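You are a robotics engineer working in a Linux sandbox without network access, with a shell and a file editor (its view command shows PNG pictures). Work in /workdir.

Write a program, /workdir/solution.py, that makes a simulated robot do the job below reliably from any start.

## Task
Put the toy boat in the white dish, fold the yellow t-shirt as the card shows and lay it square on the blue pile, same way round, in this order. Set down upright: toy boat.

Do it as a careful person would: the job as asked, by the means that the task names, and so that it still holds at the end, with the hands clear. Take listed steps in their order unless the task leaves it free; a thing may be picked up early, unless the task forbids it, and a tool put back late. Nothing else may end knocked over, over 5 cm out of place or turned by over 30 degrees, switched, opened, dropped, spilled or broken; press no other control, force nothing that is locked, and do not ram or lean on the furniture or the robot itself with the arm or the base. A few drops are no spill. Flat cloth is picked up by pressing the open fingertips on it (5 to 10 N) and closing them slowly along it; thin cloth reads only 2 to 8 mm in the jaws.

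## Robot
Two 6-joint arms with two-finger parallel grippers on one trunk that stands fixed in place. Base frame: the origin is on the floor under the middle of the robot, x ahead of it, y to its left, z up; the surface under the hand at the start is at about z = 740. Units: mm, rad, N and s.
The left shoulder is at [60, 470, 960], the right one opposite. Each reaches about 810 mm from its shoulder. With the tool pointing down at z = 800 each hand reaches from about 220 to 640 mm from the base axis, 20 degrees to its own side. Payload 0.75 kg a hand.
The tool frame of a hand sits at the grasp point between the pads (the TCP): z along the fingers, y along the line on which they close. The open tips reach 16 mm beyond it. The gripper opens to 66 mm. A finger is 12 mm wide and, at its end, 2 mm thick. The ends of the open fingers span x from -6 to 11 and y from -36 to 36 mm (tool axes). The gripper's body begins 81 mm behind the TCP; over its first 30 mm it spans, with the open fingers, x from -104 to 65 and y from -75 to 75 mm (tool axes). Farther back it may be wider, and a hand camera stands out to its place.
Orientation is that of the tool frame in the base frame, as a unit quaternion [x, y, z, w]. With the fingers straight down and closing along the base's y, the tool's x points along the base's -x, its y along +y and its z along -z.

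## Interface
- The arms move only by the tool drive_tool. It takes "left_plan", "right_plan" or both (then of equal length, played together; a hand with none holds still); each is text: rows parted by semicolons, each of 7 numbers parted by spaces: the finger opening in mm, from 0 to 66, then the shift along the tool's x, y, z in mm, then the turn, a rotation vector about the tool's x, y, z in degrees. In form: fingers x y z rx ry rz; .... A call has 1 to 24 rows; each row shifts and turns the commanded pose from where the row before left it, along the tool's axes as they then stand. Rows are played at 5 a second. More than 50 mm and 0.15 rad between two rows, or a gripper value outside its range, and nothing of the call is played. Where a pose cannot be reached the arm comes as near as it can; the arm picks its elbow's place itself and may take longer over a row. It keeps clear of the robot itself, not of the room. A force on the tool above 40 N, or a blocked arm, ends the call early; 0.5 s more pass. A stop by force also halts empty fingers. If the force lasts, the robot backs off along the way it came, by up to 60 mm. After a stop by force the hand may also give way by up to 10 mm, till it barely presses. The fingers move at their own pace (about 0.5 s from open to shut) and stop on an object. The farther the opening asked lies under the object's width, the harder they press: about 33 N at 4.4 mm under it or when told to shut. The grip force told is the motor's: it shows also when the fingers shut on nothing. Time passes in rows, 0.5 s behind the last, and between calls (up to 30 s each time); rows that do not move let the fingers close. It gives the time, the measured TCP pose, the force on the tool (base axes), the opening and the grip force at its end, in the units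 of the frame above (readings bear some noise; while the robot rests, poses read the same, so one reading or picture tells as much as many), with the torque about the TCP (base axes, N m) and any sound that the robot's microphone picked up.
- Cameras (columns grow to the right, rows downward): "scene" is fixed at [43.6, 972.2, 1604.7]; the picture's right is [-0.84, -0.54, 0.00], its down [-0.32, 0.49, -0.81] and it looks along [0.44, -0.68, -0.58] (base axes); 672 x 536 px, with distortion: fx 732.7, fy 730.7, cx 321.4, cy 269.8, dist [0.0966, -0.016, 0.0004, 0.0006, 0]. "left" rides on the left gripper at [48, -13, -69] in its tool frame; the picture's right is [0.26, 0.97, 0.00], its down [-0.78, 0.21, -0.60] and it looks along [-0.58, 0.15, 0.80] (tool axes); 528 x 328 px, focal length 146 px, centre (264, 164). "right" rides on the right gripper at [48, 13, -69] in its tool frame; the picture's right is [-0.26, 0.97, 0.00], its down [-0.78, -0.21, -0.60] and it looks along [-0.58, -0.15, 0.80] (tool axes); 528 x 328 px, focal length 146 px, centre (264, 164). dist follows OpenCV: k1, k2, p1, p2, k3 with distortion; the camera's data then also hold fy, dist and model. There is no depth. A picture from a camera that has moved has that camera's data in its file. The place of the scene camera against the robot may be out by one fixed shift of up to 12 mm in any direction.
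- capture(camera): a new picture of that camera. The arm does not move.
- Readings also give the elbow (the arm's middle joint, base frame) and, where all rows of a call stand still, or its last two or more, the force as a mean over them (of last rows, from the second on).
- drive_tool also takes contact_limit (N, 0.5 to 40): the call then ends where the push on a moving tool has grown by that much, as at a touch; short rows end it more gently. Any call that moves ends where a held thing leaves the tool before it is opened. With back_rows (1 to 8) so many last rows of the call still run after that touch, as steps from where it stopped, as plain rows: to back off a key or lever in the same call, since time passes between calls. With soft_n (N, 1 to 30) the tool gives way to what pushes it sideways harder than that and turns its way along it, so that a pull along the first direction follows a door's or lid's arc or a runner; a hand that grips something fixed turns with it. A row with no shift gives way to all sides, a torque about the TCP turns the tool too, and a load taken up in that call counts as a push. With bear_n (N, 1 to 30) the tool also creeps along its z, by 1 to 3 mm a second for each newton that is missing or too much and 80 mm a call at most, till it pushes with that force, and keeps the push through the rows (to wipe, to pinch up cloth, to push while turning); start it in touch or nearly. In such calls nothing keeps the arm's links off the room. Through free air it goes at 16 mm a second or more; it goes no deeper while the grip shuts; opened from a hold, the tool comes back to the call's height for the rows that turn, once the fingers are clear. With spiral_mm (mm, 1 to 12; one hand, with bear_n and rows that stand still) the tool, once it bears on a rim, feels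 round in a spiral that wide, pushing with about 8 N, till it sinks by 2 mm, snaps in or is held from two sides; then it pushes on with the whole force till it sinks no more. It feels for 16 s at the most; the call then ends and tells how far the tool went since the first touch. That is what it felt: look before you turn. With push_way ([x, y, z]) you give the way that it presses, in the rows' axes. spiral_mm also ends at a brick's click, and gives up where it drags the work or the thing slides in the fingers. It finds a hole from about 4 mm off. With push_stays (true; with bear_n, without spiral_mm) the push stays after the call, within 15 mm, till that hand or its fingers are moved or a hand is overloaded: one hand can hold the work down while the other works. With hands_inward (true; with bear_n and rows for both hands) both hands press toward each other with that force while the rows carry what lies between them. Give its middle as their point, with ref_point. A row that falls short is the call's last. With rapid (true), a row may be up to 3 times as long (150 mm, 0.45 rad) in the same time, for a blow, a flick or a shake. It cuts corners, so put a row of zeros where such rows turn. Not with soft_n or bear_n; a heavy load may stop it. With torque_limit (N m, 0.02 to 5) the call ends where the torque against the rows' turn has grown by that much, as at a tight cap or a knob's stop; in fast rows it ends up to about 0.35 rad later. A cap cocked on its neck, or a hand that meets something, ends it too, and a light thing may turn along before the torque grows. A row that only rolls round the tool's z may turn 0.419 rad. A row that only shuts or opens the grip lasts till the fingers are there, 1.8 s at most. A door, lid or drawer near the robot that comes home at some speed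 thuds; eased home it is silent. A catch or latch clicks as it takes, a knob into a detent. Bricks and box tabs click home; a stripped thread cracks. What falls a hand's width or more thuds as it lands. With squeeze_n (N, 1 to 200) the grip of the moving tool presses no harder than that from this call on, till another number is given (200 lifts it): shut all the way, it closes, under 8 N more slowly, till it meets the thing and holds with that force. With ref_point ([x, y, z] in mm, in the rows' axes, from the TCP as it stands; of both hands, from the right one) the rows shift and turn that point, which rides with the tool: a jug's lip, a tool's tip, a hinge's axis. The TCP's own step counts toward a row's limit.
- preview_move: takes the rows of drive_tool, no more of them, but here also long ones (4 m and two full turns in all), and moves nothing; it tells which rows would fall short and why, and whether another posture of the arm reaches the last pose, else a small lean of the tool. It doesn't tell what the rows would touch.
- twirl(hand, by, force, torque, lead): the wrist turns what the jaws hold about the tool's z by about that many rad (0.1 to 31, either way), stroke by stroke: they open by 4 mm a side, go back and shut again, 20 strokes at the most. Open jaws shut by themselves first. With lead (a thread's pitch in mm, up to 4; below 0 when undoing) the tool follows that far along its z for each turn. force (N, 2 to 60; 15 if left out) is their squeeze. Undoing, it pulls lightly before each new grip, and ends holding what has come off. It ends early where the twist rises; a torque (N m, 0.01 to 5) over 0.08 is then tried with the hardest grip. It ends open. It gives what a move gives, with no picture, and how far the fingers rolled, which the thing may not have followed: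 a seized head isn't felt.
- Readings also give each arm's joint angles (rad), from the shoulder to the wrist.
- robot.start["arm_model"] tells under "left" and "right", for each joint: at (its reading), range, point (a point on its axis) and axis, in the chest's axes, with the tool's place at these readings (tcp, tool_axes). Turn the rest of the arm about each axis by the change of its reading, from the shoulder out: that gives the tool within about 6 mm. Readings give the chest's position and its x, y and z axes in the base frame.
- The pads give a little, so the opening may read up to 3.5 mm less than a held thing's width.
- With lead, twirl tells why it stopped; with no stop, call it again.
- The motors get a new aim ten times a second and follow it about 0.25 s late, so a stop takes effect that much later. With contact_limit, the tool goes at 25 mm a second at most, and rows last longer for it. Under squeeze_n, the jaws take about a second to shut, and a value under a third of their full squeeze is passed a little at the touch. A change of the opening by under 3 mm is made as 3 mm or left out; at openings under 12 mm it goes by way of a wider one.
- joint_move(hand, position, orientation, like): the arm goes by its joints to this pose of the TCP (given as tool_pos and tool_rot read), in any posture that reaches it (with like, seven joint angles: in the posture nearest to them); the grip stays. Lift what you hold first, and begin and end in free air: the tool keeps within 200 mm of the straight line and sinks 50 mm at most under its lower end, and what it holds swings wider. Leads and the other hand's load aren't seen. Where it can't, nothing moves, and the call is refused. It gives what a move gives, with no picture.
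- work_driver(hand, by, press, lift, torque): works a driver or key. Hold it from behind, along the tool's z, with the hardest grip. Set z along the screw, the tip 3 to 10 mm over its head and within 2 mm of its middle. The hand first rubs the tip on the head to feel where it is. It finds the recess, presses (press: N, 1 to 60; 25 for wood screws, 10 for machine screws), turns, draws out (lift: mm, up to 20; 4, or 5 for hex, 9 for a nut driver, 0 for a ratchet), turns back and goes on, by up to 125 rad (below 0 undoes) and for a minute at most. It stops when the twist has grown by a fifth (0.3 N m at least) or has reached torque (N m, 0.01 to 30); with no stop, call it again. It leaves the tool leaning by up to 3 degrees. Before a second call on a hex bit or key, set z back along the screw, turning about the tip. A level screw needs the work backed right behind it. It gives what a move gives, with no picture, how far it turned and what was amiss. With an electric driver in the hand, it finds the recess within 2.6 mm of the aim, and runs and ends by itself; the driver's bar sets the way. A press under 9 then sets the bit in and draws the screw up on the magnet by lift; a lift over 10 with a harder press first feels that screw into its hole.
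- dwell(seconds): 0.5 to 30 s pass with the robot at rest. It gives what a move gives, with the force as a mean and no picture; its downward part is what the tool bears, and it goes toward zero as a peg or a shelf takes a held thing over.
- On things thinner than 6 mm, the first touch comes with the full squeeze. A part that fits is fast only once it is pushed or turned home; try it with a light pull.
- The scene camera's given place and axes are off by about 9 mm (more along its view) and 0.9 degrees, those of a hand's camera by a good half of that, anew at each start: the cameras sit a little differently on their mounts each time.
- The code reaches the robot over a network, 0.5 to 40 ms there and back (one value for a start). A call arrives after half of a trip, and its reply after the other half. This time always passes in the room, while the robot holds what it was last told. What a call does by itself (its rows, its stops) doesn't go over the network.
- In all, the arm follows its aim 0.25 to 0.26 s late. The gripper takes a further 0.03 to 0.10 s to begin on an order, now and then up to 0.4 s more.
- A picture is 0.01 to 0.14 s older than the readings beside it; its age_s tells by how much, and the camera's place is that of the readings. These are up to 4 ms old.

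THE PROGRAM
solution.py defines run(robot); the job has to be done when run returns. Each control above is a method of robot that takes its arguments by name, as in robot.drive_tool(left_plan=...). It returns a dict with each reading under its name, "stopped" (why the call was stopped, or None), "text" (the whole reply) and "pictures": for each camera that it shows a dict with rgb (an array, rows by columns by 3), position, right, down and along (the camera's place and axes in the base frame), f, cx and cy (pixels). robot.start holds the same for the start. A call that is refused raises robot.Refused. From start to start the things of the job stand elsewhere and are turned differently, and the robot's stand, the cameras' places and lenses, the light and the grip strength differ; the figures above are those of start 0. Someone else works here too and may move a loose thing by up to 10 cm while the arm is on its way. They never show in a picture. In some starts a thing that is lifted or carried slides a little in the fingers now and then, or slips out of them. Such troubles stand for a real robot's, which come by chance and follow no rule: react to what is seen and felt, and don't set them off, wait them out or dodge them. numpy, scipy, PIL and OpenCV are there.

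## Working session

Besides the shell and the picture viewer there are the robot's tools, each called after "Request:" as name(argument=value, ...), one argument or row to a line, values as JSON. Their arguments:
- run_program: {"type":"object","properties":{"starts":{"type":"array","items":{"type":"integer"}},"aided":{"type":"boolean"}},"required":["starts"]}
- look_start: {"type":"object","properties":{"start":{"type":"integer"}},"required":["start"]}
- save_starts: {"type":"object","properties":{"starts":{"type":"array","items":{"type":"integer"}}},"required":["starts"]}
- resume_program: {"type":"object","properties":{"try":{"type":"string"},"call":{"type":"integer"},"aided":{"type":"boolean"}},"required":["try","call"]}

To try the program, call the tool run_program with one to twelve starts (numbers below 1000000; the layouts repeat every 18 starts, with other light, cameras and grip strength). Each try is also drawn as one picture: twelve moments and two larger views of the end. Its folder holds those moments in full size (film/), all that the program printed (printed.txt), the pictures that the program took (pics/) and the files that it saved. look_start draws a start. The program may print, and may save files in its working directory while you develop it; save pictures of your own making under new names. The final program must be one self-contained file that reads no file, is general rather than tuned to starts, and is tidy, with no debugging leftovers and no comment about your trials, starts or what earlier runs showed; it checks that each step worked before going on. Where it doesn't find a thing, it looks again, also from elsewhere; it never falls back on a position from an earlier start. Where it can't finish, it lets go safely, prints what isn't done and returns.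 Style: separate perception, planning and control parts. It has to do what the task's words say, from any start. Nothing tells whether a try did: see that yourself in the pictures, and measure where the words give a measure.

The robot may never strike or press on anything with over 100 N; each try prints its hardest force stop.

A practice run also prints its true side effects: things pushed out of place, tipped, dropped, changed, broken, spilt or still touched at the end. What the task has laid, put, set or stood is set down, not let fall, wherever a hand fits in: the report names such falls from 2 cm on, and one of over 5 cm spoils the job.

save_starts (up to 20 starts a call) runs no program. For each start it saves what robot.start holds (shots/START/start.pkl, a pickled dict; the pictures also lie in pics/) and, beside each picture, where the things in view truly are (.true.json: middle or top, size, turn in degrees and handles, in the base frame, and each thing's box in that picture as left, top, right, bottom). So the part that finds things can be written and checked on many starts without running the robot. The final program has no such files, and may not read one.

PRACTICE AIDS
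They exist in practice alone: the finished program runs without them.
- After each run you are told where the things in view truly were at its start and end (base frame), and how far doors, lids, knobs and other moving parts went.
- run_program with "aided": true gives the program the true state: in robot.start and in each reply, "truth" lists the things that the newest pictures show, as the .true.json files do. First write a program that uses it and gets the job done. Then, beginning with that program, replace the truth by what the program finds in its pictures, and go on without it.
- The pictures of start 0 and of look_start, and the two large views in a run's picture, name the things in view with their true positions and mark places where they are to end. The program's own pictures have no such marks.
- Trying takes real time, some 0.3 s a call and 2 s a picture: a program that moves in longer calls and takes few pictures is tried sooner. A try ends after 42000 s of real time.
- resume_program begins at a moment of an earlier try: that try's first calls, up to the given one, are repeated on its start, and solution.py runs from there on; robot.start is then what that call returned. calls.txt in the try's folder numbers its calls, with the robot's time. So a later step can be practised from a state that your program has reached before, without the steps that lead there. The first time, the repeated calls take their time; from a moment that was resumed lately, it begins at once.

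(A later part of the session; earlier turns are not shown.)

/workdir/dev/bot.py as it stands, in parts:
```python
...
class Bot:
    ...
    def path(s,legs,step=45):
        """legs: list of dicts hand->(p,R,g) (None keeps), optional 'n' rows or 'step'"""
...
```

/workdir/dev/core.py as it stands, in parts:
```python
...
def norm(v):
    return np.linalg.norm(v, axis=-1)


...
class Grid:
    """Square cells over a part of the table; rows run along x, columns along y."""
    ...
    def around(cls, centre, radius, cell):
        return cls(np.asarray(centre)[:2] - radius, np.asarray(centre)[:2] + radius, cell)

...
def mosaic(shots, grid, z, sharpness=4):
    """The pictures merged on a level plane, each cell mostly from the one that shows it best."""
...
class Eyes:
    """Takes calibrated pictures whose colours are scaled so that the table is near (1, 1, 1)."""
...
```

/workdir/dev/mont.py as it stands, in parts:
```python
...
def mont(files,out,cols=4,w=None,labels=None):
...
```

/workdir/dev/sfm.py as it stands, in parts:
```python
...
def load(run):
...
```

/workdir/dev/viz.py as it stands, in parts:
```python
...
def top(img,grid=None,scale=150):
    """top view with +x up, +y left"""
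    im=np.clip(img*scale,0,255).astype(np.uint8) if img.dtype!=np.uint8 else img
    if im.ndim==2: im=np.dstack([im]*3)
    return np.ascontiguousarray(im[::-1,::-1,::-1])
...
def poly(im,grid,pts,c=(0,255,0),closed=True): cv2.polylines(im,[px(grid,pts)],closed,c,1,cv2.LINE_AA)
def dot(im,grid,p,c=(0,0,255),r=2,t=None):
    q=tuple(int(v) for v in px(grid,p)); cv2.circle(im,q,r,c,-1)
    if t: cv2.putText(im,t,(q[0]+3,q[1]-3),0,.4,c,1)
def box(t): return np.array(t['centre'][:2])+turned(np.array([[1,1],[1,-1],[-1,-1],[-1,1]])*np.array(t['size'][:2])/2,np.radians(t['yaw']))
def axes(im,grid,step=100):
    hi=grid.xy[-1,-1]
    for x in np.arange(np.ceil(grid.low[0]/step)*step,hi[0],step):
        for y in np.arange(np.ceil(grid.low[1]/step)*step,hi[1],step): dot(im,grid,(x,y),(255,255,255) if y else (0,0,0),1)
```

```bash
cd /workdir; cat dev/src/p20_control.py dev/src/p30_calib.py
```

```text
# ======================================================================================
# Control
# ======================================================================================

OPEN, SHUT = 66.0, 0.0
ROWS_PER_CALL = 24
ROW_TURN = 0.135

Leg = namedtuple("Leg", "poses grips step rows", defaults=({}, {}, 44.0, 1))


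class Arms:
    """Moves both hands to true poses.

    The robot takes steps relative to its last command, so that command is tracked here.
    `offset` holds the calibrated errors of the joint readings, `push` what is added to
    the commanded joints to overcome their friction.
    """

    def __init__(self, robot):
        self.robot = robot
        self.offset = {hand: np.zeros(6) for hand in HANDS}
        self.push = {hand: np.zeros(6) for hand in HANDS}
        self.grip = {hand: OPEN for hand in HANDS}
        self.read, self.opening, self.force = {}, {}, {}
        self._note(robot.start)
        self.command = dict(self.read)
        self.goal = dict(self.read)

    def _note(self, reply):
        self.time = reply["time_s"]
        for hand in HANDS:
            axes = Rotation.from_quat(reply[hand + "_tool_rot"]).as_matrix()
            self.read[hand] = Pose(np.array(reply[hand + "_tool_pos"], float), axes)
            self.opening[hand] = reply[hand + "_opening"]
            self.force[hand] = np.array(reply[hand + "_wrist_force"], float)

    def _shifted(self, hand, pose, change):
        q = inverse(hand, pose)
        return pose if q is None else forward(hand, q + change)

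    def pose(self, hand):
        """Where the tool truly is."""
        return self._shifted(hand, self.read[hand], self.offset[hand])

    def tip(self, hand):
        return tip_of(self.pose(hand))

    def set_offsets(self, offset):
        self.offset = offset
        self.goal = {hand: self._shifted(hand, self.command[hand], offset[hand] - self.push[hand])
                     for hand in HANDS}

    def _row(self, hand, pose, grip):
        last = self.command[hand]
        aim = self._shifted(hand, pose, self.push[hand] - self.offset[hand])
        shift = np.round(last.R.T @ (aim.p - last.p), 2)
        turn = np.round(np.degrees(to_rotvec(last.R.T @ aim.R)), 3)
        self.command[hand] = Pose(last.p + last.R @ shift, last.R @ from_rotvec(np.radians(turn)))
        return "%.1f %.2f %.2f %.2f %.3f %.3f %.3f" % (grip, *shift, *turn)

    def _interpolate(self, legs):
        """One (poses, grips) pair for each row."""
        rows, poses, grips = [], dict(self.goal), dict(self.grip)
        for leg in legs:
            ends, end_grips = {**poses, **leg.poses}, {**grips, **leg.grips}
            turn_step = ROW_TURN * (3 if leg.step > 50 else 1)
            count = leg.rows
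            for hand in leg.poses:
                count = max(count, norm(ends[hand].p - poses[hand].p) / leg.step,
                            norm(to_rotvec(poses[hand].R.T @ ends[hand].R)) / turn_step)
            count = int(np.ceil(count))
            for t in np.arange(1, count + 1) / count:
                rows.append(({h: blend(poses[h], ends[h], t) for h in HANDS},
                             {h: grips[h] + (end_grips[h] - grips[h]) * t for h in HANDS}))
            poses, grips = ends, end_grips
        return rows

    def move(self, *legs, **options):
        """Plays the legs one after the other; False if the robot stopped on the way."""
        hands = [h for h in HANDS if any(h in leg.poses or h in leg.grips for leg in legs)]
        rows = self._interpolate(legs)
        if any(leg.step > 50 for leg in legs):
            options["rapid"] = True
        for first in range(0, len(rows), ROWS_PER_CALL):
            part = rows[first:first + ROWS_PER_CALL]
            plans = {hand + "_plan": ";".join(self._row(hand, poses[hand], grips[hand]) for poses, grips in part)
                     for hand in hands}
            reply = self.robot.drive_tool(**plans, **options)
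            self._note(reply)
            self.goal, self.grip = part[-1]
            if reply["stopped"]:
                for hand in hands:
                    self._restart_from_reading(hand)
                return False
        return True

    def _restart_from_reading(self, hand):
        self.command[hand] = self.read[hand]
        self.goal[hand] = self.pose(hand)
        self.push[hand] = np.zeros(6)

    def go(self, poses, step=44.0):
        """A straight move that ends at rest."""
        return self.move(Leg(poses, step=step), Leg())

    def anchor(self, hand, pose):
        """A move in free air to an absolute pose, which makes the tracked command exact."""
        aim = self._shifted(hand, pose, -self.offset[hand])
        self._note(self.robot.joint_move(hand=hand, position=aim.p.tolist(),
                                         orientation=Rotation.from_matrix(aim.R).as_quat().tolist()))
        self.command[hand], self.goal[hand], self.push[hand] = aim, pose, np.zeros(6)

    def settle(self, hands, tolerance=2.0, tries=3):
        """Works off what friction leaves between the goal and the true fingertips."""
        for _ in range(tries):
            off = [h for h in hands if norm(self.tip(h) - tip_of(self.goal[h])) > tolerance]
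            if not off:
                return
            for hand in off:
                error = inverse(hand, self.goal[hand]) - inverse(hand, self.pose(hand))
                self.push[hand] = np.clip(self.push[hand] + error, -0.035, 0.035)
            self.move(Leg({hand: self.goal[hand] for hand in off}))

    def capture(self, hand):
        return Shot(hand, self.robot.capture(camera=hand)["pictures"][hand], self.read[hand], self.opening[hand])


# ======================================================================================
# Perception: cameras and their calibration
# ======================================================================================

class Shot:
    """A picture of a hand's camera, with the readings at which it was taken."""

    def __init__(self, hand, picture, tool, opening):
        self.hand, self.opening = hand, opening
        self.rgb = np.asarray(picture["rgb"])
        self.focal = picture["f"]
        self.centre = np.array([picture["cx"], picture["cy"]]) - 0.5
        self.joints = inverse(hand, tool)
        axes = Rotation.from_matrix(np.array([picture[k] for k in ("right", "down", "along")]).T).as_matrix()
        self.mount = Pose(tool.R.T @ (picture["position"] - tool.p), tool.R.T @ axes)
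        self.place(np.zeros(12))

    def place(self, errors):
        """Sets the camera's pose from six joint offsets and the mount's shift and turn."""
        tool = forward(self.hand, self.joints + errors[:6])
        self.position = tool.p + tool.R @ (self.mount.p + errors[6:9])
        self.axes = tool.R @ from_rotvec(errors[9:]) @ self.mount.R
        return self

    def local_rays(self, pixels):
        return unit(at_height((np.asarray(pixels, float) - self.centre) / self.focal, 1.0))

    def rays(self, pixels):
        return self.local_rays(pixels) @ self.axes.T

    def on_plane(self, pixels, z):
        rays = self.rays(pixels)
        return self.position + rays * ((z - self.position[2]) / np.minimum(rays[..., 2:], -1e-3))

    def project(self, points):
        local = (points - self.position) @ self.axes
        depth = local[..., 2:]
        return np.where(depth > 5, local[..., :2] / np.maximum(depth, 5) * self.focal + self.centre, -1e4)


def features(shot):
    """SIFT points of the room, as pixels and descriptors; the black robot is left out."""
    top = shot.rgb.max(axis=2).astype(int)
    black = ((top < 45) & (top - shot.rgb.min(axis=2) < 10)).astype(np.uint8)
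    free = 1 - cv2.dilate(cv2.morphologyEx(black, cv2.MORPH_OPEN, np.ones((7, 7))), np.ones((11, 11)))
    grey = cv2.resize(cv2.cvtColor(shot.rgb, cv2.COLOR_RGB2GRAY), None, fx=1.5, fy=1.5,
                      interpolation=cv2.INTER_CUBIC)
    sift = cv2.SIFT_create(1200, contrastThreshold=0.02, enable_precise_upscale=True)
    points, words = sift.detectAndCompute(grey, cv2.resize(free, grey.shape[::-1]))
    if len(points) < 2:
        return np.zeros((0, 2)), np.zeros((0, 128), np.float32)
    pixels = (np.array([point.pt for point in points]) + 0.5) / 1.5 - 0.5
    return pixels, np.sqrt(words / np.maximum(words.sum(axis=1, keepdims=True), 1))


class Matches:
    """Points of the room that were recognised in two pictures each."""

    def __init__(self, shots):
        self.shots = shots
        found = [features(shot) for shot in shots]
        index, rays = [], []
        for a, b in itertools.combinations(range(len(shots)), 2):
            (pixels_a, words_a), (pixels_b, words_b) = found[a], found[b]
            if min(len(words_a), len(words_b)) < 2 or norm(shots[a].position - shots[b].position) < 30:
                continue
            gap = 2 - 2 * words_a @ words_b.T
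            best, least = gap.argmin(axis=1), np.partition(gap, 1, axis=1)
            keep = (least[:, 0] < 0.6 * least[:, 1]) & (gap.argmin(axis=0)[best] == np.arange(len(best)))
            index.append(np.tile([a, b], (keep.sum(), 1)))
            rays.append(np.stack([shots[a].local_rays(pixels_a[keep]),
                                  shots[b].local_rays(pixels_b[best[keep]])], axis=1))
        self.index, self.local = np.concatenate(index), np.concatenate(rays)

    def _lines(self):
        positions = np.array([shot.position for shot in self.shots])[self.index]
        axes = np.array([shot.axes for shot in self.shots])[self.index]
        return positions, np.einsum("nkij,nkj->nki", axes, self.local)

    def misses(self):
        """The angle by which the two rays of each match pass each other."""
        positions, rays = self._lines()
        normals = np.cross(unit(positions[:, 1] - positions[:, 0])[:, None], rays)
        return (normals[:, 0] * rays[:, 1]).sum(axis=1) / np.sqrt((normals ** 2).sum(axis=(1, 2)) + 1e-4)

    def points(self):
        """Where the rays of the good, well separated matches cross."""
        positions, rays = self._lines()
        normal = np.cross(rays[:, 0], rays[:, 1])
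        across = np.cross(positions[:, 1] - positions[:, 0], rays[:, 1])
        along = (across * normal).sum(axis=1) / np.maximum(norm(normal) ** 2, 1e-9)
        keep = (np.abs(self.misses()) < 0.003) & (norm(normal) > 0.15) & (along > 50)
        return (positions[:, 0] + rays[:, 0] * along[:, None])[keep]


ERROR_SPREAD = np.array([0.017, 0.006, 0.006, 0.05, 0.035, 0.025, 4.5, 4.5, 4.5, 0.008, 0.008, 0.008])


def calibrate(matches):
    """Each arm's joint offsets and camera mount, such that the matched rays meet."""
    def errors_of(x):
        return dict(zip(HANDS, x.reshape(2, -1) * ERROR_SPREAD))

    def misses(x):
        errors = errors_of(x)
        for shot in matches.shots:
            shot.place(errors[shot.hand])
        return matches.misses()

    x = np.zeros(2 * len(ERROR_SPREAD))
    for scale in np.geomspace(0.05, 0.0015, 16).tolist() + [0.0015] * 4:
        miss = misses(x)
        slope = np.array([(misses(x + step) - miss) / 1e-3 for step in np.eye(len(x)) * 1e-3]).T
        weight = 0.15 / scale ** 2 / (1 + (miss / scale) ** 2) ** 2
        x -= np.linalg.solve((slope.T * weight) @ slope + np.eye(len(x)), slope.T @ (weight * miss) + x)
    return errors_of(x), int(np.sum(np.abs(misses(x)) < 0.003))
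```

```bash
cd /workdir; cat dev/src/p40_see.py dev/src/p60_job.py dev/harness.py dev/viz.py dev/mont.py; cat solution.py
```

```text
# ======================================================================================
# Perception: views from above
# ======================================================================================

def clear_of_fingers(shots):
    """The part of a hand camera's picture that its open fingers leave free."""
    stack = np.array([cv2.blur(shot.rgb, (3, 3)) for shot in shots]).astype(int)
    level = stack.max(axis=3)
    black = (level < 90) & (level - stack.min(axis=3) < 12 + level // 8)
    fingers = (black.mean(axis=0) > 0.7).astype(np.uint8)
    fingers[:70] = 0
    fingers = cv2.dilate(cv2.morphologyEx(fingers, cv2.MORPH_OPEN, np.ones((3, 3))), np.ones((11, 11)))
    return np.cumsum(fingers, axis=0) == 0


class Grid:
    """Square cells over a part of the table; rows run along x, columns along y."""

    def __init__(self, low, high, cell):
        self.low, self.cell = np.array(low, float), cell
        self.shape = tuple(np.ceil((np.array(high) - self.low) / cell).astype(int) + 1)
        self.xy = self.low + np.moveaxis(np.indices(self.shape), 0, -1) * cell

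    @classmethod
    def around(cls, centre, radius, cell):
        return cls(np.asarray(centre)[:2] - radius, np.asarray(centre)[:2] + radius, cell)

    def sample(self, values, points, outside=0.0):
        index = (np.asarray(points, float)[..., :2] - self.low) / self.cell
        flat = ndimage.map_coordinates(np.asarray(values, np.float32), index.reshape(-1, 2).T, order=1, cval=outside)
        return flat.reshape(index.shape[:-1])

    def fill(self, polygon):
        mask = np.zeros(self.shape, np.uint8)
        corners = np.round((np.asarray(polygon)[:, 1::-1] - self.low[::-1]) / self.cell * 16).astype(np.int32)
        return cv2.fillPoly(mask, [corners], 1, shift=4) > 0

    def depth(self, mask):
        """Distance to the mask's outline: positive inside it, negative outside."""
        inner, outer = (cv2.distanceTransform(m.astype(np.uint8), cv2.DIST_L2, 0) for m in (mask, ~mask))
        return np.clip((inner - outer + np.where(mask, -0.5, 0.5)) * self.cell, -2000, 2000)

    def disc(self, radius):
        size = 2 * int(round(radius / self.cell)) + 1
        return cv2.getStructuringElement(cv2.MORPH_ELLIPSE, (size, size))

    def opened(self, mask, radius):
        return cv2.morphologyEx(mask.astype(np.uint8), cv2.MORPH_OPEN, self.disc(radius)) > 0

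    def closed(self, mask, radius):
        return cv2.morphologyEx(mask.astype(np.uint8), cv2.MORPH_CLOSE, self.disc(radius)) > 0

    def area(self, mask):
        return mask.sum() * self.cell ** 2


def largest(mask):
    labels, count = ndimage.label(mask)
    return labels == 1 + np.bincount(labels.ravel())[1:].argmax() if count else mask


def flatten(shot, grid, z):
    """A picture laid onto the level plane at z, and how well it shows each cell (0: not at all)."""
    points = at_height(grid.xy, z)
    pixels = shot.project(points).astype(np.float32)
    picture = cv2.remap(shot.colour, pixels, None, cv2.INTER_CUBIC)
    seen = cv2.remap(shot.free, pixels, None, cv2.INTER_LINEAR)
    sight = shot.position - points
    steepness = np.maximum(sight[..., 2], 0) / norm(sight)
    return picture, (seen * steepness ** 4 * (300 / norm(sight)) ** 2).astype(np.float32)


def mosaic(shots, grid, z, sharpness=4):
    """The pictures merged on a level plane, each cell mostly from the one that shows it best."""
    total, weights = np.zeros(grid.shape + (3,)), np.zeros(grid.shape)
    for shot in shots:
        picture, quality = flatten(shot, grid, z)
        weight = quality.astype(float) ** sharpness
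        total += picture * weight[..., None]
        weights += weight
    return (total / np.maximum(weights, 1e-300)[..., None]).astype(np.float32), weights ** (1 / sharpness)


def table_colour(rgb, free):
    """The commonest bright and nearly neutral colour in a picture."""
    pixels = rgb[free].astype(float)[::7] + 1
    top = pixels.max(axis=1)
    pale = pixels[(top > 60) & (top - pixels.min(axis=1) < 0.3 * top)]
    return np.median(pale, axis=0) if len(pale) > 300 else None


class Eyes:
    """Takes calibrated pictures whose colours are scaled so that the table is near (1, 1, 1)."""

    def __init__(self, arms, shots, errors):
        self.arms, self.errors = arms, errors
        self.free, self.tint = {}, {}
        for hand in HANDS:
            own = [shot for shot in shots if shot.hand == hand]
            clear = clear_of_fingers(own)
            inside = cv2.distanceTransform(np.pad(clear, 1).astype(np.uint8), cv2.DIST_L2, 3)[1:-1, 1:-1]
            self.free[hand] = np.clip((inside - 2) / 14, 0, 1)
            colours = [table_colour(shot.rgb, clear) for shot in own]
            self.tint[hand] = np.median([c for c in colours if c is not None], axis=0)
        for shot in shots:
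            self.develop(shot)

    def develop(self, shot):
        shot.colour = (shot.rgb / self.tint[shot.hand]).astype(np.float32)
        level = shot.colour.max(axis=2)
        black = (level < 0.42) & (level - shot.colour.min(axis=2) < 0.06 + 0.15 * level)
        black = cv2.dilate(cv2.morphologyEx(black.astype(np.uint8), cv2.MORPH_OPEN, np.ones((5, 5))), np.ones((5, 5)))
        shot.free = self.free[shot.hand] * np.where(black, 0.05, 1).astype(np.float32)
        return shot.place(self.errors[shot.hand])

    def shoot(self, hand):
        return self.develop(self.arms.capture(hand))


# ======================================================================================
# The job
# ======================================================================================

# x, distance to the hand's own side, z, then yaw, lean and its azimuth in degrees inward
SURVEY_VIEWS = [(330, 170, 1090, 0, 8, 0), (400, 170, 1090, 10, 35, 10), (340, 160, 960, -30, 35, -5),
                (460, 190, 970, 45, 25, 50), (400, 320, 1100, 55, 35, 60), (310, 290, 990, 85, 25, 40),
                (400, 350, 950, 15, 35, 45), (340, 410, 1110, 0, 15, 0), (450, 250, 1060, -25, 25, 10)]


def survey_pose(hand, view):
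    x, side, z, *angles = view
    yaw, lean, toward = np.radians(angles)
    return Pose(np.array([x, -MIRROR[hand] * side, z], float),
                tool_axes(MIRROR[hand] * yaw, lean, MIRROR[hand] * toward))
import os,sys,time,pickle,json
os.environ['OMP_NUM_THREADS']=os.environ['OPENBLAS_NUM_THREADS']='1'
import numpy as np, cv2
cv2.setNumThreads(1)
np.set_printoptions(precision=1,suppress=True,linewidth=220)
class Spy:
    def __init__(s,robot):
        s._r=robot; s.start=robot.start; s.Refused=robot.Refused; s.n=0; s.t0=time.time(); s.t=robot.start.get('time_s',0)
        s.truth={}; s._truth(robot.start); s.f=open('calls.log','w',buffering=1); s.limit=1e9
        sys.stdout=open('out.txt','w',buffering=1)
        s.no=int(os.getcwd().split('start')[-1].split('_')[0])
    def _truth(s,r):
        seen=set()
        for t in r.get('truth',[]):
            k=t['name']+('_top' if 'top' in t else '')
            if k=='folded blue t-shirt' and t['centre'][2]<760: continue
            s.truth[k]=t
    def __getattr__(s,name):
        f=getattr(s._r,name)
        def g(**kw):
            if time.time()-s.t0>s.limit: raise SystemExit
            r=f(**kw); s.n+=1; s._truth(r); s.t=r.get('time_s',s.t); s.last=r
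            s.f.write(json.dumps(dict(n=s.n,name=name,real=round(time.time()-s.t0,1),kw=kw,r={k:v for k,v in r.items() if k not in('pictures','text','truth')},shirt=s.truth.get('yellow t-shirt') if name=='capture' else None))+'\n')
            if r.get('stopped'): s.say('STOPPED',r['stopped'])
            return r
        return g
    def say(s,*a): print(f'[{s.n} t={s.t} r={time.time()-s.t0:.0f}]',*a)
from core import *
def top(img,grid=None,scale=150):
    """top view with +x up, +y left"""
    im=np.clip(img*scale,0,255).astype(np.uint8) if img.dtype!=np.uint8 else img
    if im.ndim==2: im=np.dstack([im]*3)
    return np.ascontiguousarray(im[::-1,::-1,::-1])
def px(grid,p):
    i=(np.asarray(p,float)[...,:2]-grid.low)/grid.cell
    return np.round(np.stack([grid.shape[1]-1-i[...,1],grid.shape[0]-1-i[...,0]],-1)).astype(np.int32)
def poly(im,grid,pts,c=(0,255,0),closed=True): cv2.polylines(im,[px(grid,pts)],closed,c,1,cv2.LINE_AA)
def dot(im,grid,p,c=(0,0,255),r=2,t=None):
    q=tuple(int(v) for v in px(grid,p)); cv2.circle(im,q,r,c,-1)
    if t: cv2.putText(im,t,(q[0]+3,q[1]-3),0,.4,c,1)
def box(t): return np.array(t['centre'][:2])+turned(np.array([[1,1],[1,-1],[-1,-1],[-1,1]])*np.array(t['size'][:2])/2,np.radians(t['yaw']))
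def axes(im,grid,step=100):
    hi=grid.xy[-1,-1]
    for x in np.arange(np.ceil(grid.low[0]/step)*step,hi[0],step):
        for y in np.arange(np.ceil(grid.low[1]/step)*step,hi[1],step): dot(im,grid,(x,y),(255,255,255) if y else (0,0,0),1)
import sys,glob,cv2,numpy as np,os
def mont(files,out,cols=4,w=None,labels=None):
    ims=[cv2.imread(f) if isinstance(f,str) else f for f in files]
    w=w or max(i.shape[1] for i in ims)
    ims=[cv2.resize(i,(w,int(i.shape[0]*w/i.shape[1])),interpolation=cv2.INTER_AREA if w<i.shape[1] else cv2.INTER_CUBIC) for i in ims]
    rows=[]
    for r in range(0,len(ims),cols):
        row=ims[r:r+cols]; h=max(i.shape[0] for i in row); W=np.zeros((h,w*cols,3),np.uint8)
        for k,i in enumerate(row):
            W[:i.shape[0],k*w:(k+1)*w]=i
            f=files[r+k]; t=labels[r+k] if labels else (os.path.basename(f)[:-4] if isinstance(f,str) else '')
            cv2.putText(W,t,(k*w+3,14),0,.5,(0,0,0),3); cv2.putText(W,t,(k*w+3,14),0,.5,(0,255,0),1)
        rows.append(W)
    cv2.imwrite(out,np.vstack(rows))
if __name__=='__main__':
    cols,w=int(sys.argv[1]),int(sys.argv[2])
    mont(sys.argv[3:],'/tmp/m.png',cols,w or None)
import sys; sys.path.insert(0,'/workdir/dev')
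from harness import *
from core import *
def run(robot):
    R=Spy(robot); A=Arms(R)
    for h in HANDS: A.anchor(h,survey_pose(h,SURVEY_VIEWS[0]))
    R.say('anchored',*[A.read[h].p-A.command[h].p for h in HANDS])
    S=[]
    for v in SURVEY_VIEWS:
        A.go({h:survey_pose(h,v) for h in HANDS}); S+=[A.capture(h) for h in HANDS]
    M=Matches(S); E,n=calibrate(M); A.set_offsets({h:E[h][:6] for h in HANDS})
    R.say('cal',n,*[(np.degrees(E[h][:6]),E[h][6:9]) for h in HANDS])
    pickle.dump((S,E,M.points(),R.truth),open('survey.pkl','wb'))
    h='right'
    def st(tag): R.say(tag,'tip-goal',A.tip(h)-tip_of(A.goal[h]),'dq',(inverse(h,A.goal[h])-inverse(h,A.pose(h)))*1000,'push',A.push[h]*1000,'F',A.force[h],'o',A.opening[h])
    def P(x,y,z,yaw=0,lean=0,tow=None): return tip_pose([x,y,z],tool_axes(np.radians(yaw),np.radians(lean),None if tow is None else np.radians(tow)))
    k=R.no%4
    if R.no==4: return
    A.go({h:P(400,-400,860)}); st('go')
    if k==0:
        for p in (P(450,-420,780),P(350,-350,790,40,30),P(360,-365,770,40,30)):
            A.push[h]*=0; A.go({h:p}); st('go')
            for i in range(4): A.settle([h],0.3,1); st('  settle')
    if k==1:
        for p in ((450,-420,0,0),(350,-350,40,30),(550,-350,0,40)):
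            A.go({h:P(*p[:2],770,*p[2:])}); A.settle([h]); st('hover')
            for z in (745,735,728,720): A.move(Leg({h:P(*p[:2],z,*p[2:])})); st('  z %d'%z)
            A.move(Leg({h:P(*p[:2],790,*p[2:])})); A.push[h]*=0
    if k==2:
        A.move(Leg(grips={h:0})); st('shut')
        A.move(Leg(grips={h:40})); st('open 40')
        p=A.goal[h]; A.move(Leg({h:Pose(p.p+[0,0,1],p.R)},{h:0},rows=5)); st('shut in 5 rows w shift')
        A.move(Leg(grips={h:40})); A.move(Leg(grips={h:0}),squeeze_n=30); st('squeeze 30')
        A.move(Leg(grips={h:40})); A.move(Leg(grips={h:0}),squeeze_n=7); st('squeeze 7')
        A.move(Leg(grips={h:40}),squeeze_n=200)
        A.go({h:P(400,-400,765)}); A.move(Leg({h:P(400,-400,700)}),contact_limit=8); st('contact'); print(R.last['text'][:300])
        A.go({h:P(400,-400,800)}); st('after contact')
        A.go({h:P(400,-400,765)}); A.move(Leg({h:P(400,-400,660)},step=15)); st('force'); print(R.last['text'][:300])
        A.go({h:P(400,-400,800)}); st('after force')
    if k==3:
        A.go({h:P(400,-560,900)}); A.go({h:P(400,-1100,900)}); st('over'); print({k:v for k,v in R.last.items() if 'short' in k or 'note' in k})
        A.go({h:P(400,-560,900)}); st('back')
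        A.anchor(h,P(350,-200,950))
        for d in (110,90,70,50):
            A.go({h:P(350,-d,950),'left':P(350,d,950)}); st('near %d'%d); print([(k,v) for k,v in R.last.items() if isinstance(v,str) and k!='text'])
        A.go({h:P(350,-200,950),'left':P(350,200,950)}); st('apart')
```

```bash
cd /workdir; ls start0/pics runs/005_start0 runs/004_start0 runs/004_start0/pics | head -100; cat shots/0/pics/*scene.true.json | head -120; ls shots/0 shots/0/pics
```

```text
runs/005_start0:
calls.log
calls.txt
film
film.png
out.txt
pics
printed.txt
solution.py
survey.pkl

start0/pics:
000_left.json
000_left.png
000_right.json
000_right.png
000_scene.json
000_scene.png
{"time_s": 0.0, "things": [{"name": "toy boat", "centre": [544.0, -12.0, 757.0], "size": [60.0, 28.0, 35.0], "yaw": -153.0, "tilt": 0, "foot_top_z": [740.0, 775.0], "box": [368, 286, 400, 307]}, {"name": "white dish", "top": [562.0, 216.0, 745.0], "size": [108.0, 84.0], "yaw": -91.0}, {"name": "yellow t-shirt", "centre": [347.0, -12.0, 768.0], "corners": [[448.0, -88.0, 747.0], [377.0, 84.0, 778.0], [279.0, 87.0, 753.0], [304.0, -115.0, 751.0]], "top_z": 813.0, "own_corners": [[291.0, 22.0, 742.0], [296.0, -70.0, 742.0], [319.0, -104.0, 741.0], [326.0, 79.0, 741.0]], "lies_open": 0.21, "neck": [439.0, -57.0, 742.0], "box": [433, 291, 537, 383]}, {"name": "folded blue t-shirt", "centre": [356.0, 272.0, 771.0], "size": [189.0, 229.0, 21.0], "yaw": -77.0, "tilt": 0, "foot_top_z": [761.0, 782.0], "box": [324, 372, 485, 488]}, {"name": "folded blue t-shirt", "centre": [358.0, 270.0, 750.0], "size": [189.0, 229.0, 21.0], "yaw": -80.0, "tilt": 0, "foot_top_z": [738.0, 762.0], "box": [331, 413, 489, 497]}, {"name": "white dish", "centre": [562.0, 216.0, 751.0], "size": [120.0, 95.0, 22.0], "yaw": -91.0, "tilt": 0,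 "foot_top_z": [740.0, 762.0], "box": [272, 333, 349, 395]}]}shots/0:
pics
start.pkl

shots/0/pics:
000_left.json
000_left.png
000_left.true.json
000_right.json
000_right.png
000_right.true.json
000_scene.json
000_scene.png
000_scene.true.jsonls: cannot access 'runs/004_start0': No such file or directory
ls: cannot access 'runs/004_start0/pics': No such file or directory
```

View /workdir/start0/pics/000_scene.png

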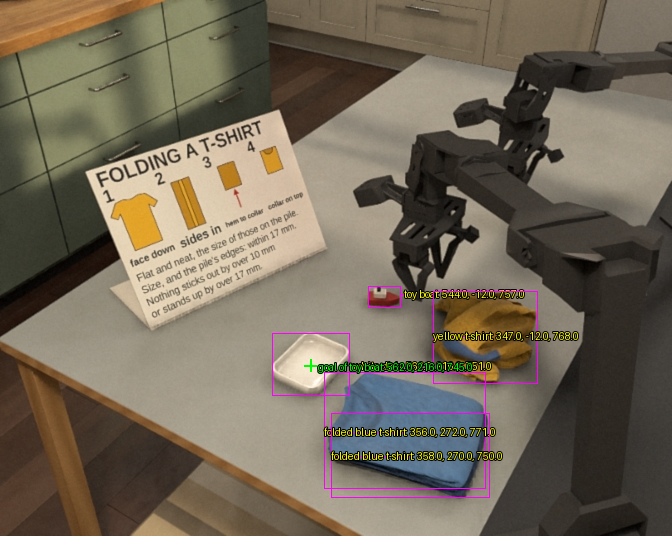

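```bash
cd /workdir/dev; cat > t1.py <<'E'
import sys,pickle; sys.path.insert(0,'/workdir/dev')
from harness import *
from viz import *
from mont import mont
ims=[];lab=[]
for k in range(12):
    S,E,P,T=pickle.load(open(f'/workdir/runs/005_start{k}/survey.pkl','rb'))
    ey=Eyes(None,S,E)
    g=Grid.around(T['white dish']['centre'],130,1.5); m,q=mosaic(S,g,755); ims.append(top(m)); lab.append(f'{k} {ey.tint["left"].round()}')
    g=Grid.around(T['toy boat']['centre'],65,0.75); m,q=mosaic(S,g,755); ims.append(top(m)); lab.append(f'{ey.tint["right"].round()}')
    c=np.array(T['folded blue t-shirt']['centre']); s=P[(norm(P[:,:2]-c[:2])<120)]
    d=np.array(T['white dish']['centre']); s2=P[(norm(P[:,:2]-d[:2])<80)]
    print(k,len(s),np.percentile(s[:,2],[10,50,75,90]) if len(s) else '',len(s2),np.percentile(s2[:,2],[10,50,90]) if len(s2) else '')
mont(ims,'/tmp/m.png',6,200,lab)
E
python3 t1.py
```

```text
0 9 [767.4 771.2 778.6 841.5] 38 [741.8 755.2 766.9]
1 7 [766.9 768.1 769.2 775.3] 14 [747.7 755.3 763.7]
2 11 [767.7 772.3 775.5 780.4] 24 [744.4 754.1 762. ]
3 4 [766.2 770.1 774.6 775.9] 43 [743.7 757.2 777.8]
4 13 [741.5 770.2 774.8 776. ] 40 [745.3 759.6 765.2]
5 1 [775.7 775.7 775.7 775.7] 29 [748.1 757.2 766.7]
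6 8 [767.2 772.  775.6 790.3] 52 [752.8 758.1 763.9]
7 4 [745.7 757.3 768.4 768.7] 15 [743.5 757.2 771.7]
8 8 [765.7 776.4 779.1 808.4] 42 [753.4 763.4 771. ]
9 4 [763.1 768.2 769.8 771.1] 34 [755.5 762.2 771.8]
10 9 [766.7 773.3 777.1 831.5] 24 [742.4 756.8 772.4]
11 25 [768.3 769.7 770.5 771.8] 42 [740.9 758.7 770.5]
```

View /tmp/m.png

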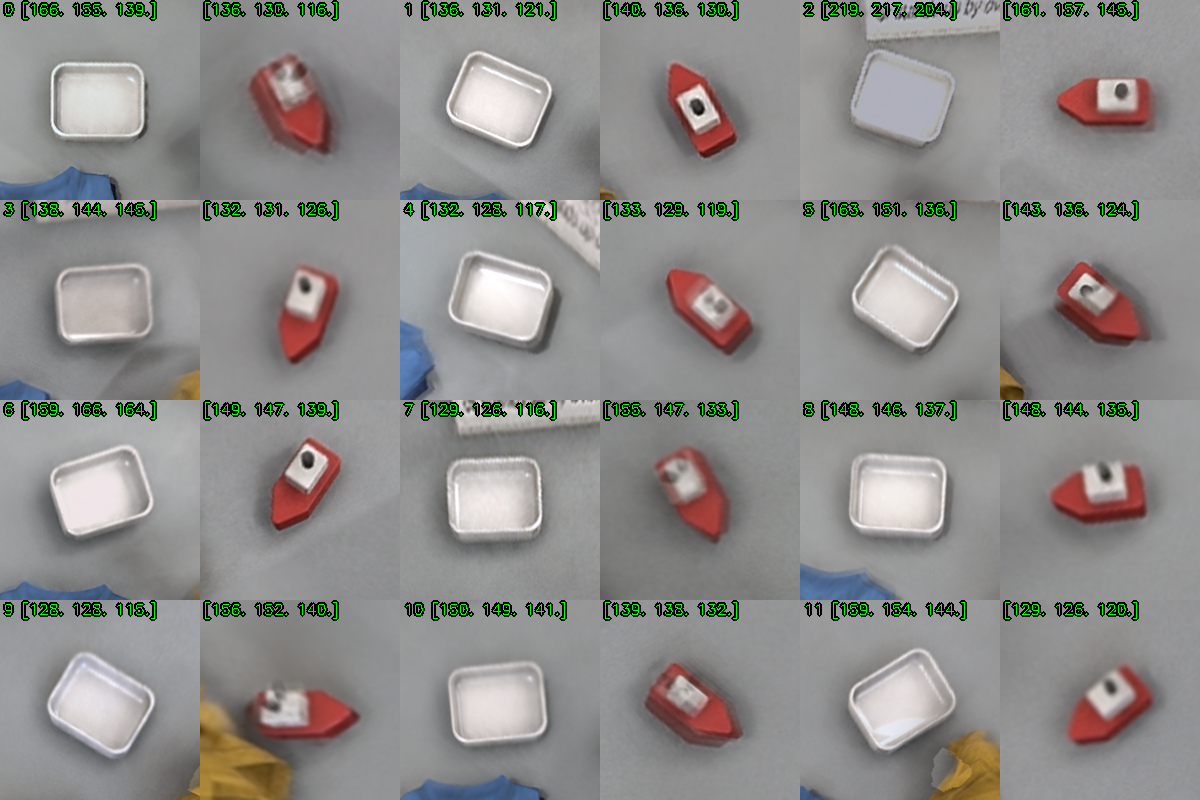

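```bash
cd /workdir/dev; cat > t2.py <<'E'
import sys,pickle; sys.path.insert(0,'/workdir/dev')
from harness import *
from viz import *
from mont import mont
ims=[];lab=[]
for k in range(12):
    S,E,P,T=pickle.load(open(f'/workdir/runs/005_start{k}/survey.pkl','rb'))
    ey=Eyes(None,S,E)
    g=Grid((50,-750),(900,650),4); m,q=mosaic(S,g,740); im=top(m); axes(im,g)
    for p in P[(P[:,2]>790)&(P[:,2]<1050)]: dot(im,g,p,(0,0,255),0)
    ims.append(im); lab.append(f'{k}')
mont(ims,'/tmp/m.png',4,350,lab)
import glob,json
for k in range(18):
    d=pickle.load(open(f'/workdir/shots/{k}/start.pkl','rb'))
    T={}
    for f in glob.glob(f'/workdir/shots/{k}/pics/*.true.json'):
        for t in json.load(open(f))['things']:
            if 'top' in t or (t['name']=='folded blue t-shirt' and t['centre'][2]<760): continue
            T[t['name']]=t
    print(k,*[(n.split()[-1][:4],T[n]['centre'][:2],T[n].get('yaw')) for n in ('toy boat','white dish','folded blue t-shirt','yellow t-shirt') if n in T])
E
python3 t2.py
```

```text
0 ('boat', [544.0, -12.0], -153.0) ('dish', [562.0, 216.0], -91.0) ('t-sh', [356.0, 272.0], -77.0) ('t-sh', [347.0, -12.0], None)
1 ('boat', [510.0, -177.0], 29.0) ('dish', [571.0, 226.0], -113.0) ('t-sh', [344.0, 288.0], -94.0) ('t-sh', [418.0, -13.0], None)
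2 ('boat', [470.0, -258.0], 90.0) ('dish', [627.0, 130.0], -109.0) ('t-sh', [360.0, 198.0], -80.0) ('t-sh', [367.0, -85.0], None)
3 ('boat', [537.0, -186.0], 161.0) ('dish', [529.0, 100.0], -86.0) ('t-sh', [320.0, 261.0], -92.0) ('t-sh', [341.0, -30.0], None)
4 ('boat', [478.0, -294.0], 48.0) ('dish', [644.0, -90.0], -106.0) ('t-sh', [547.0, 131.0], -133.0) ('t-sh', [288.0, -103.0], None)
5 ('boat', [421.0, -201.0], -129.0) ('dish', [651.0, 177.0], -124.0) ('t-sh', [342.0, 315.0], -92.0) ('t-sh', [362.0, -39.0], None)
6 ('boat', [507.0, -210.0], 146.0) ('t-sh', [350.0, 206.0], -94.0) ('t-sh', [397.0, -60.0], None)
7 ('boat', [415.0, -81.0], -151.0) ('dish', [664.0, 261.0], -88.0) ('t-sh', [396.0, 371.0], -107.0) ('t-sh', [339.0, 81.0], None)
8 ('boat', [555.0, -153.0], 97.0) ('dish', [600.0, 291.0], -94.0) ('t-sh', [395.0, 403.0], -99.0) ('t-sh', [389.0, 104.0], None)
9 ('boat', [483.0, -72.0], -88.0) ('dish', [596.0, 211.0], -121.0) ('t-sh', [354.0, 308.0], -90.0) ('t-sh', [426.0, 55.0], None)
10 ('boat', [411.0, -225.0], -130.0) ('dish', [568.0, 261.0], -85.0) ('t-sh', [360.0, 293.0], -85.0) ('t-sh', [402.0, 19.0], None)
11 ('boat', [503.0, -167.0], 130.0) ('dish', [570.0, 132.0], -58.0) ('t-sh', [347.0, 306.0], -90.0) ('t-sh', [413.0, 27.0], None)
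12 ('boat', [600.0, -210.0], -110.0) ('dish', [579.0, 171.0], -88.0) ('t-sh', [313.0, 236.0], -85.0) ('t-sh', [318.0, -35.0], None)
13 ('boat', [490.0, -223.0], -3.0) ('dish', [626.0, 190.0], -91.0) ('t-sh', [347.0, 278.0], -97.0) ('t-sh', [359.0, 9.0], None)
14 ('boat', [501.0, -267.0], -68.0) ('t-sh', [392.0, 160.0], -91.0) ('t-sh', [378.0, -110.0], None)
15 ('boat', [367.0, -94.0], -129.0) ('dish', [612.0, 208.0], -81.0) ('t-sh', [357.0, 343.0], -103.0) ('t-sh', [364.0, 86.0], None)
16 ('boat', [470.0, -204.0], 123.0) ('dish', [562.0, 176.0], -74.0) ('t-sh', [345.0, 276.0], -83.0) ('t-sh', [422.0, 36.0], None)
17 ('boat', [469.0, -184.0], -18.0) ('t-sh', [352.0, 302.0], -82.0) ('t-sh', [440.0, 32.0], None)
```

View /tmp/m.png

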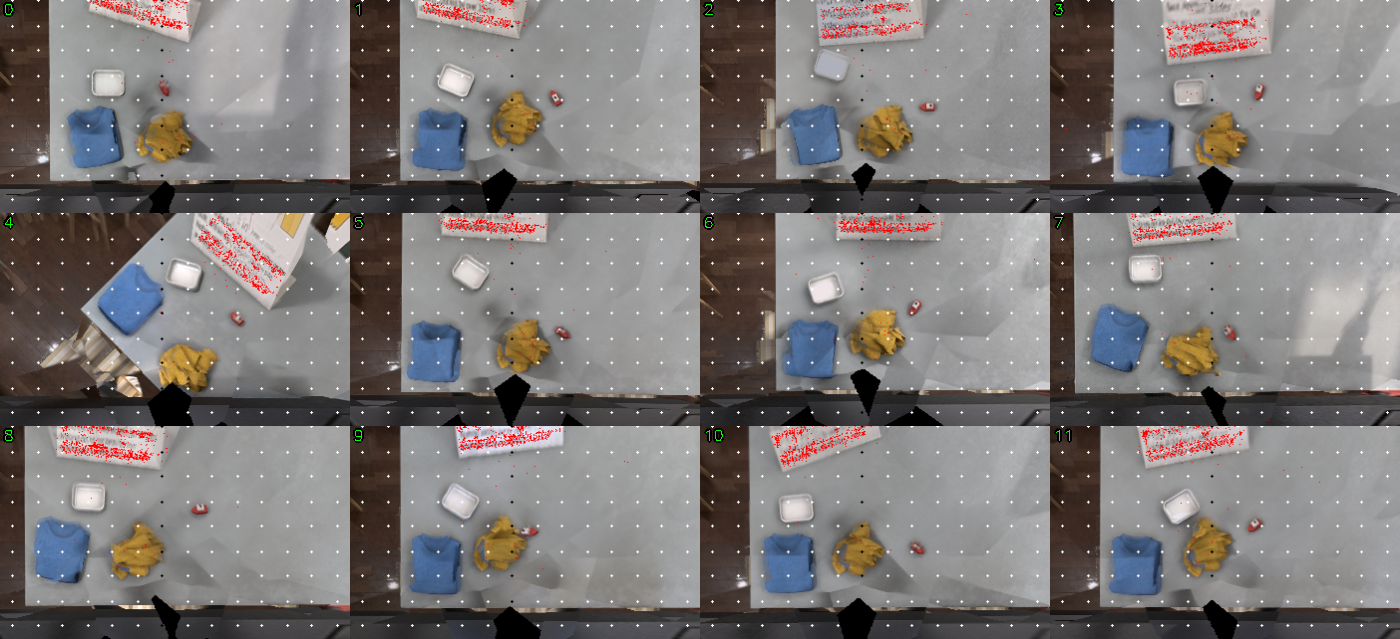

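```bash
cd /workdir/dev; cat > t1.py <<'E'
import sys,pickle; sys.path.insert(0,'/workdir/dev')
from harness import *
from viz import *
from mont import mont
ims=[];lab=[]
for k in range(12):
    S,E,P,T=pickle.load(open(f'/workdir/runs/005_start{k}/survey.pkl','rb'))
    ey=Eyes(None,S,E)
    t=T['folded blue t-shirt']
    g=Grid.around(t['centre'],150,1.2); m,q=mosaic(S,g,773); im=top(m,scale=200); poly(im,g,box(t)); ims.append(im); lab.append(f'{k}')
mont(ims,'/tmp/m.png',6,250,lab)
E
python3 t1.py
```

```text
(no output)
```

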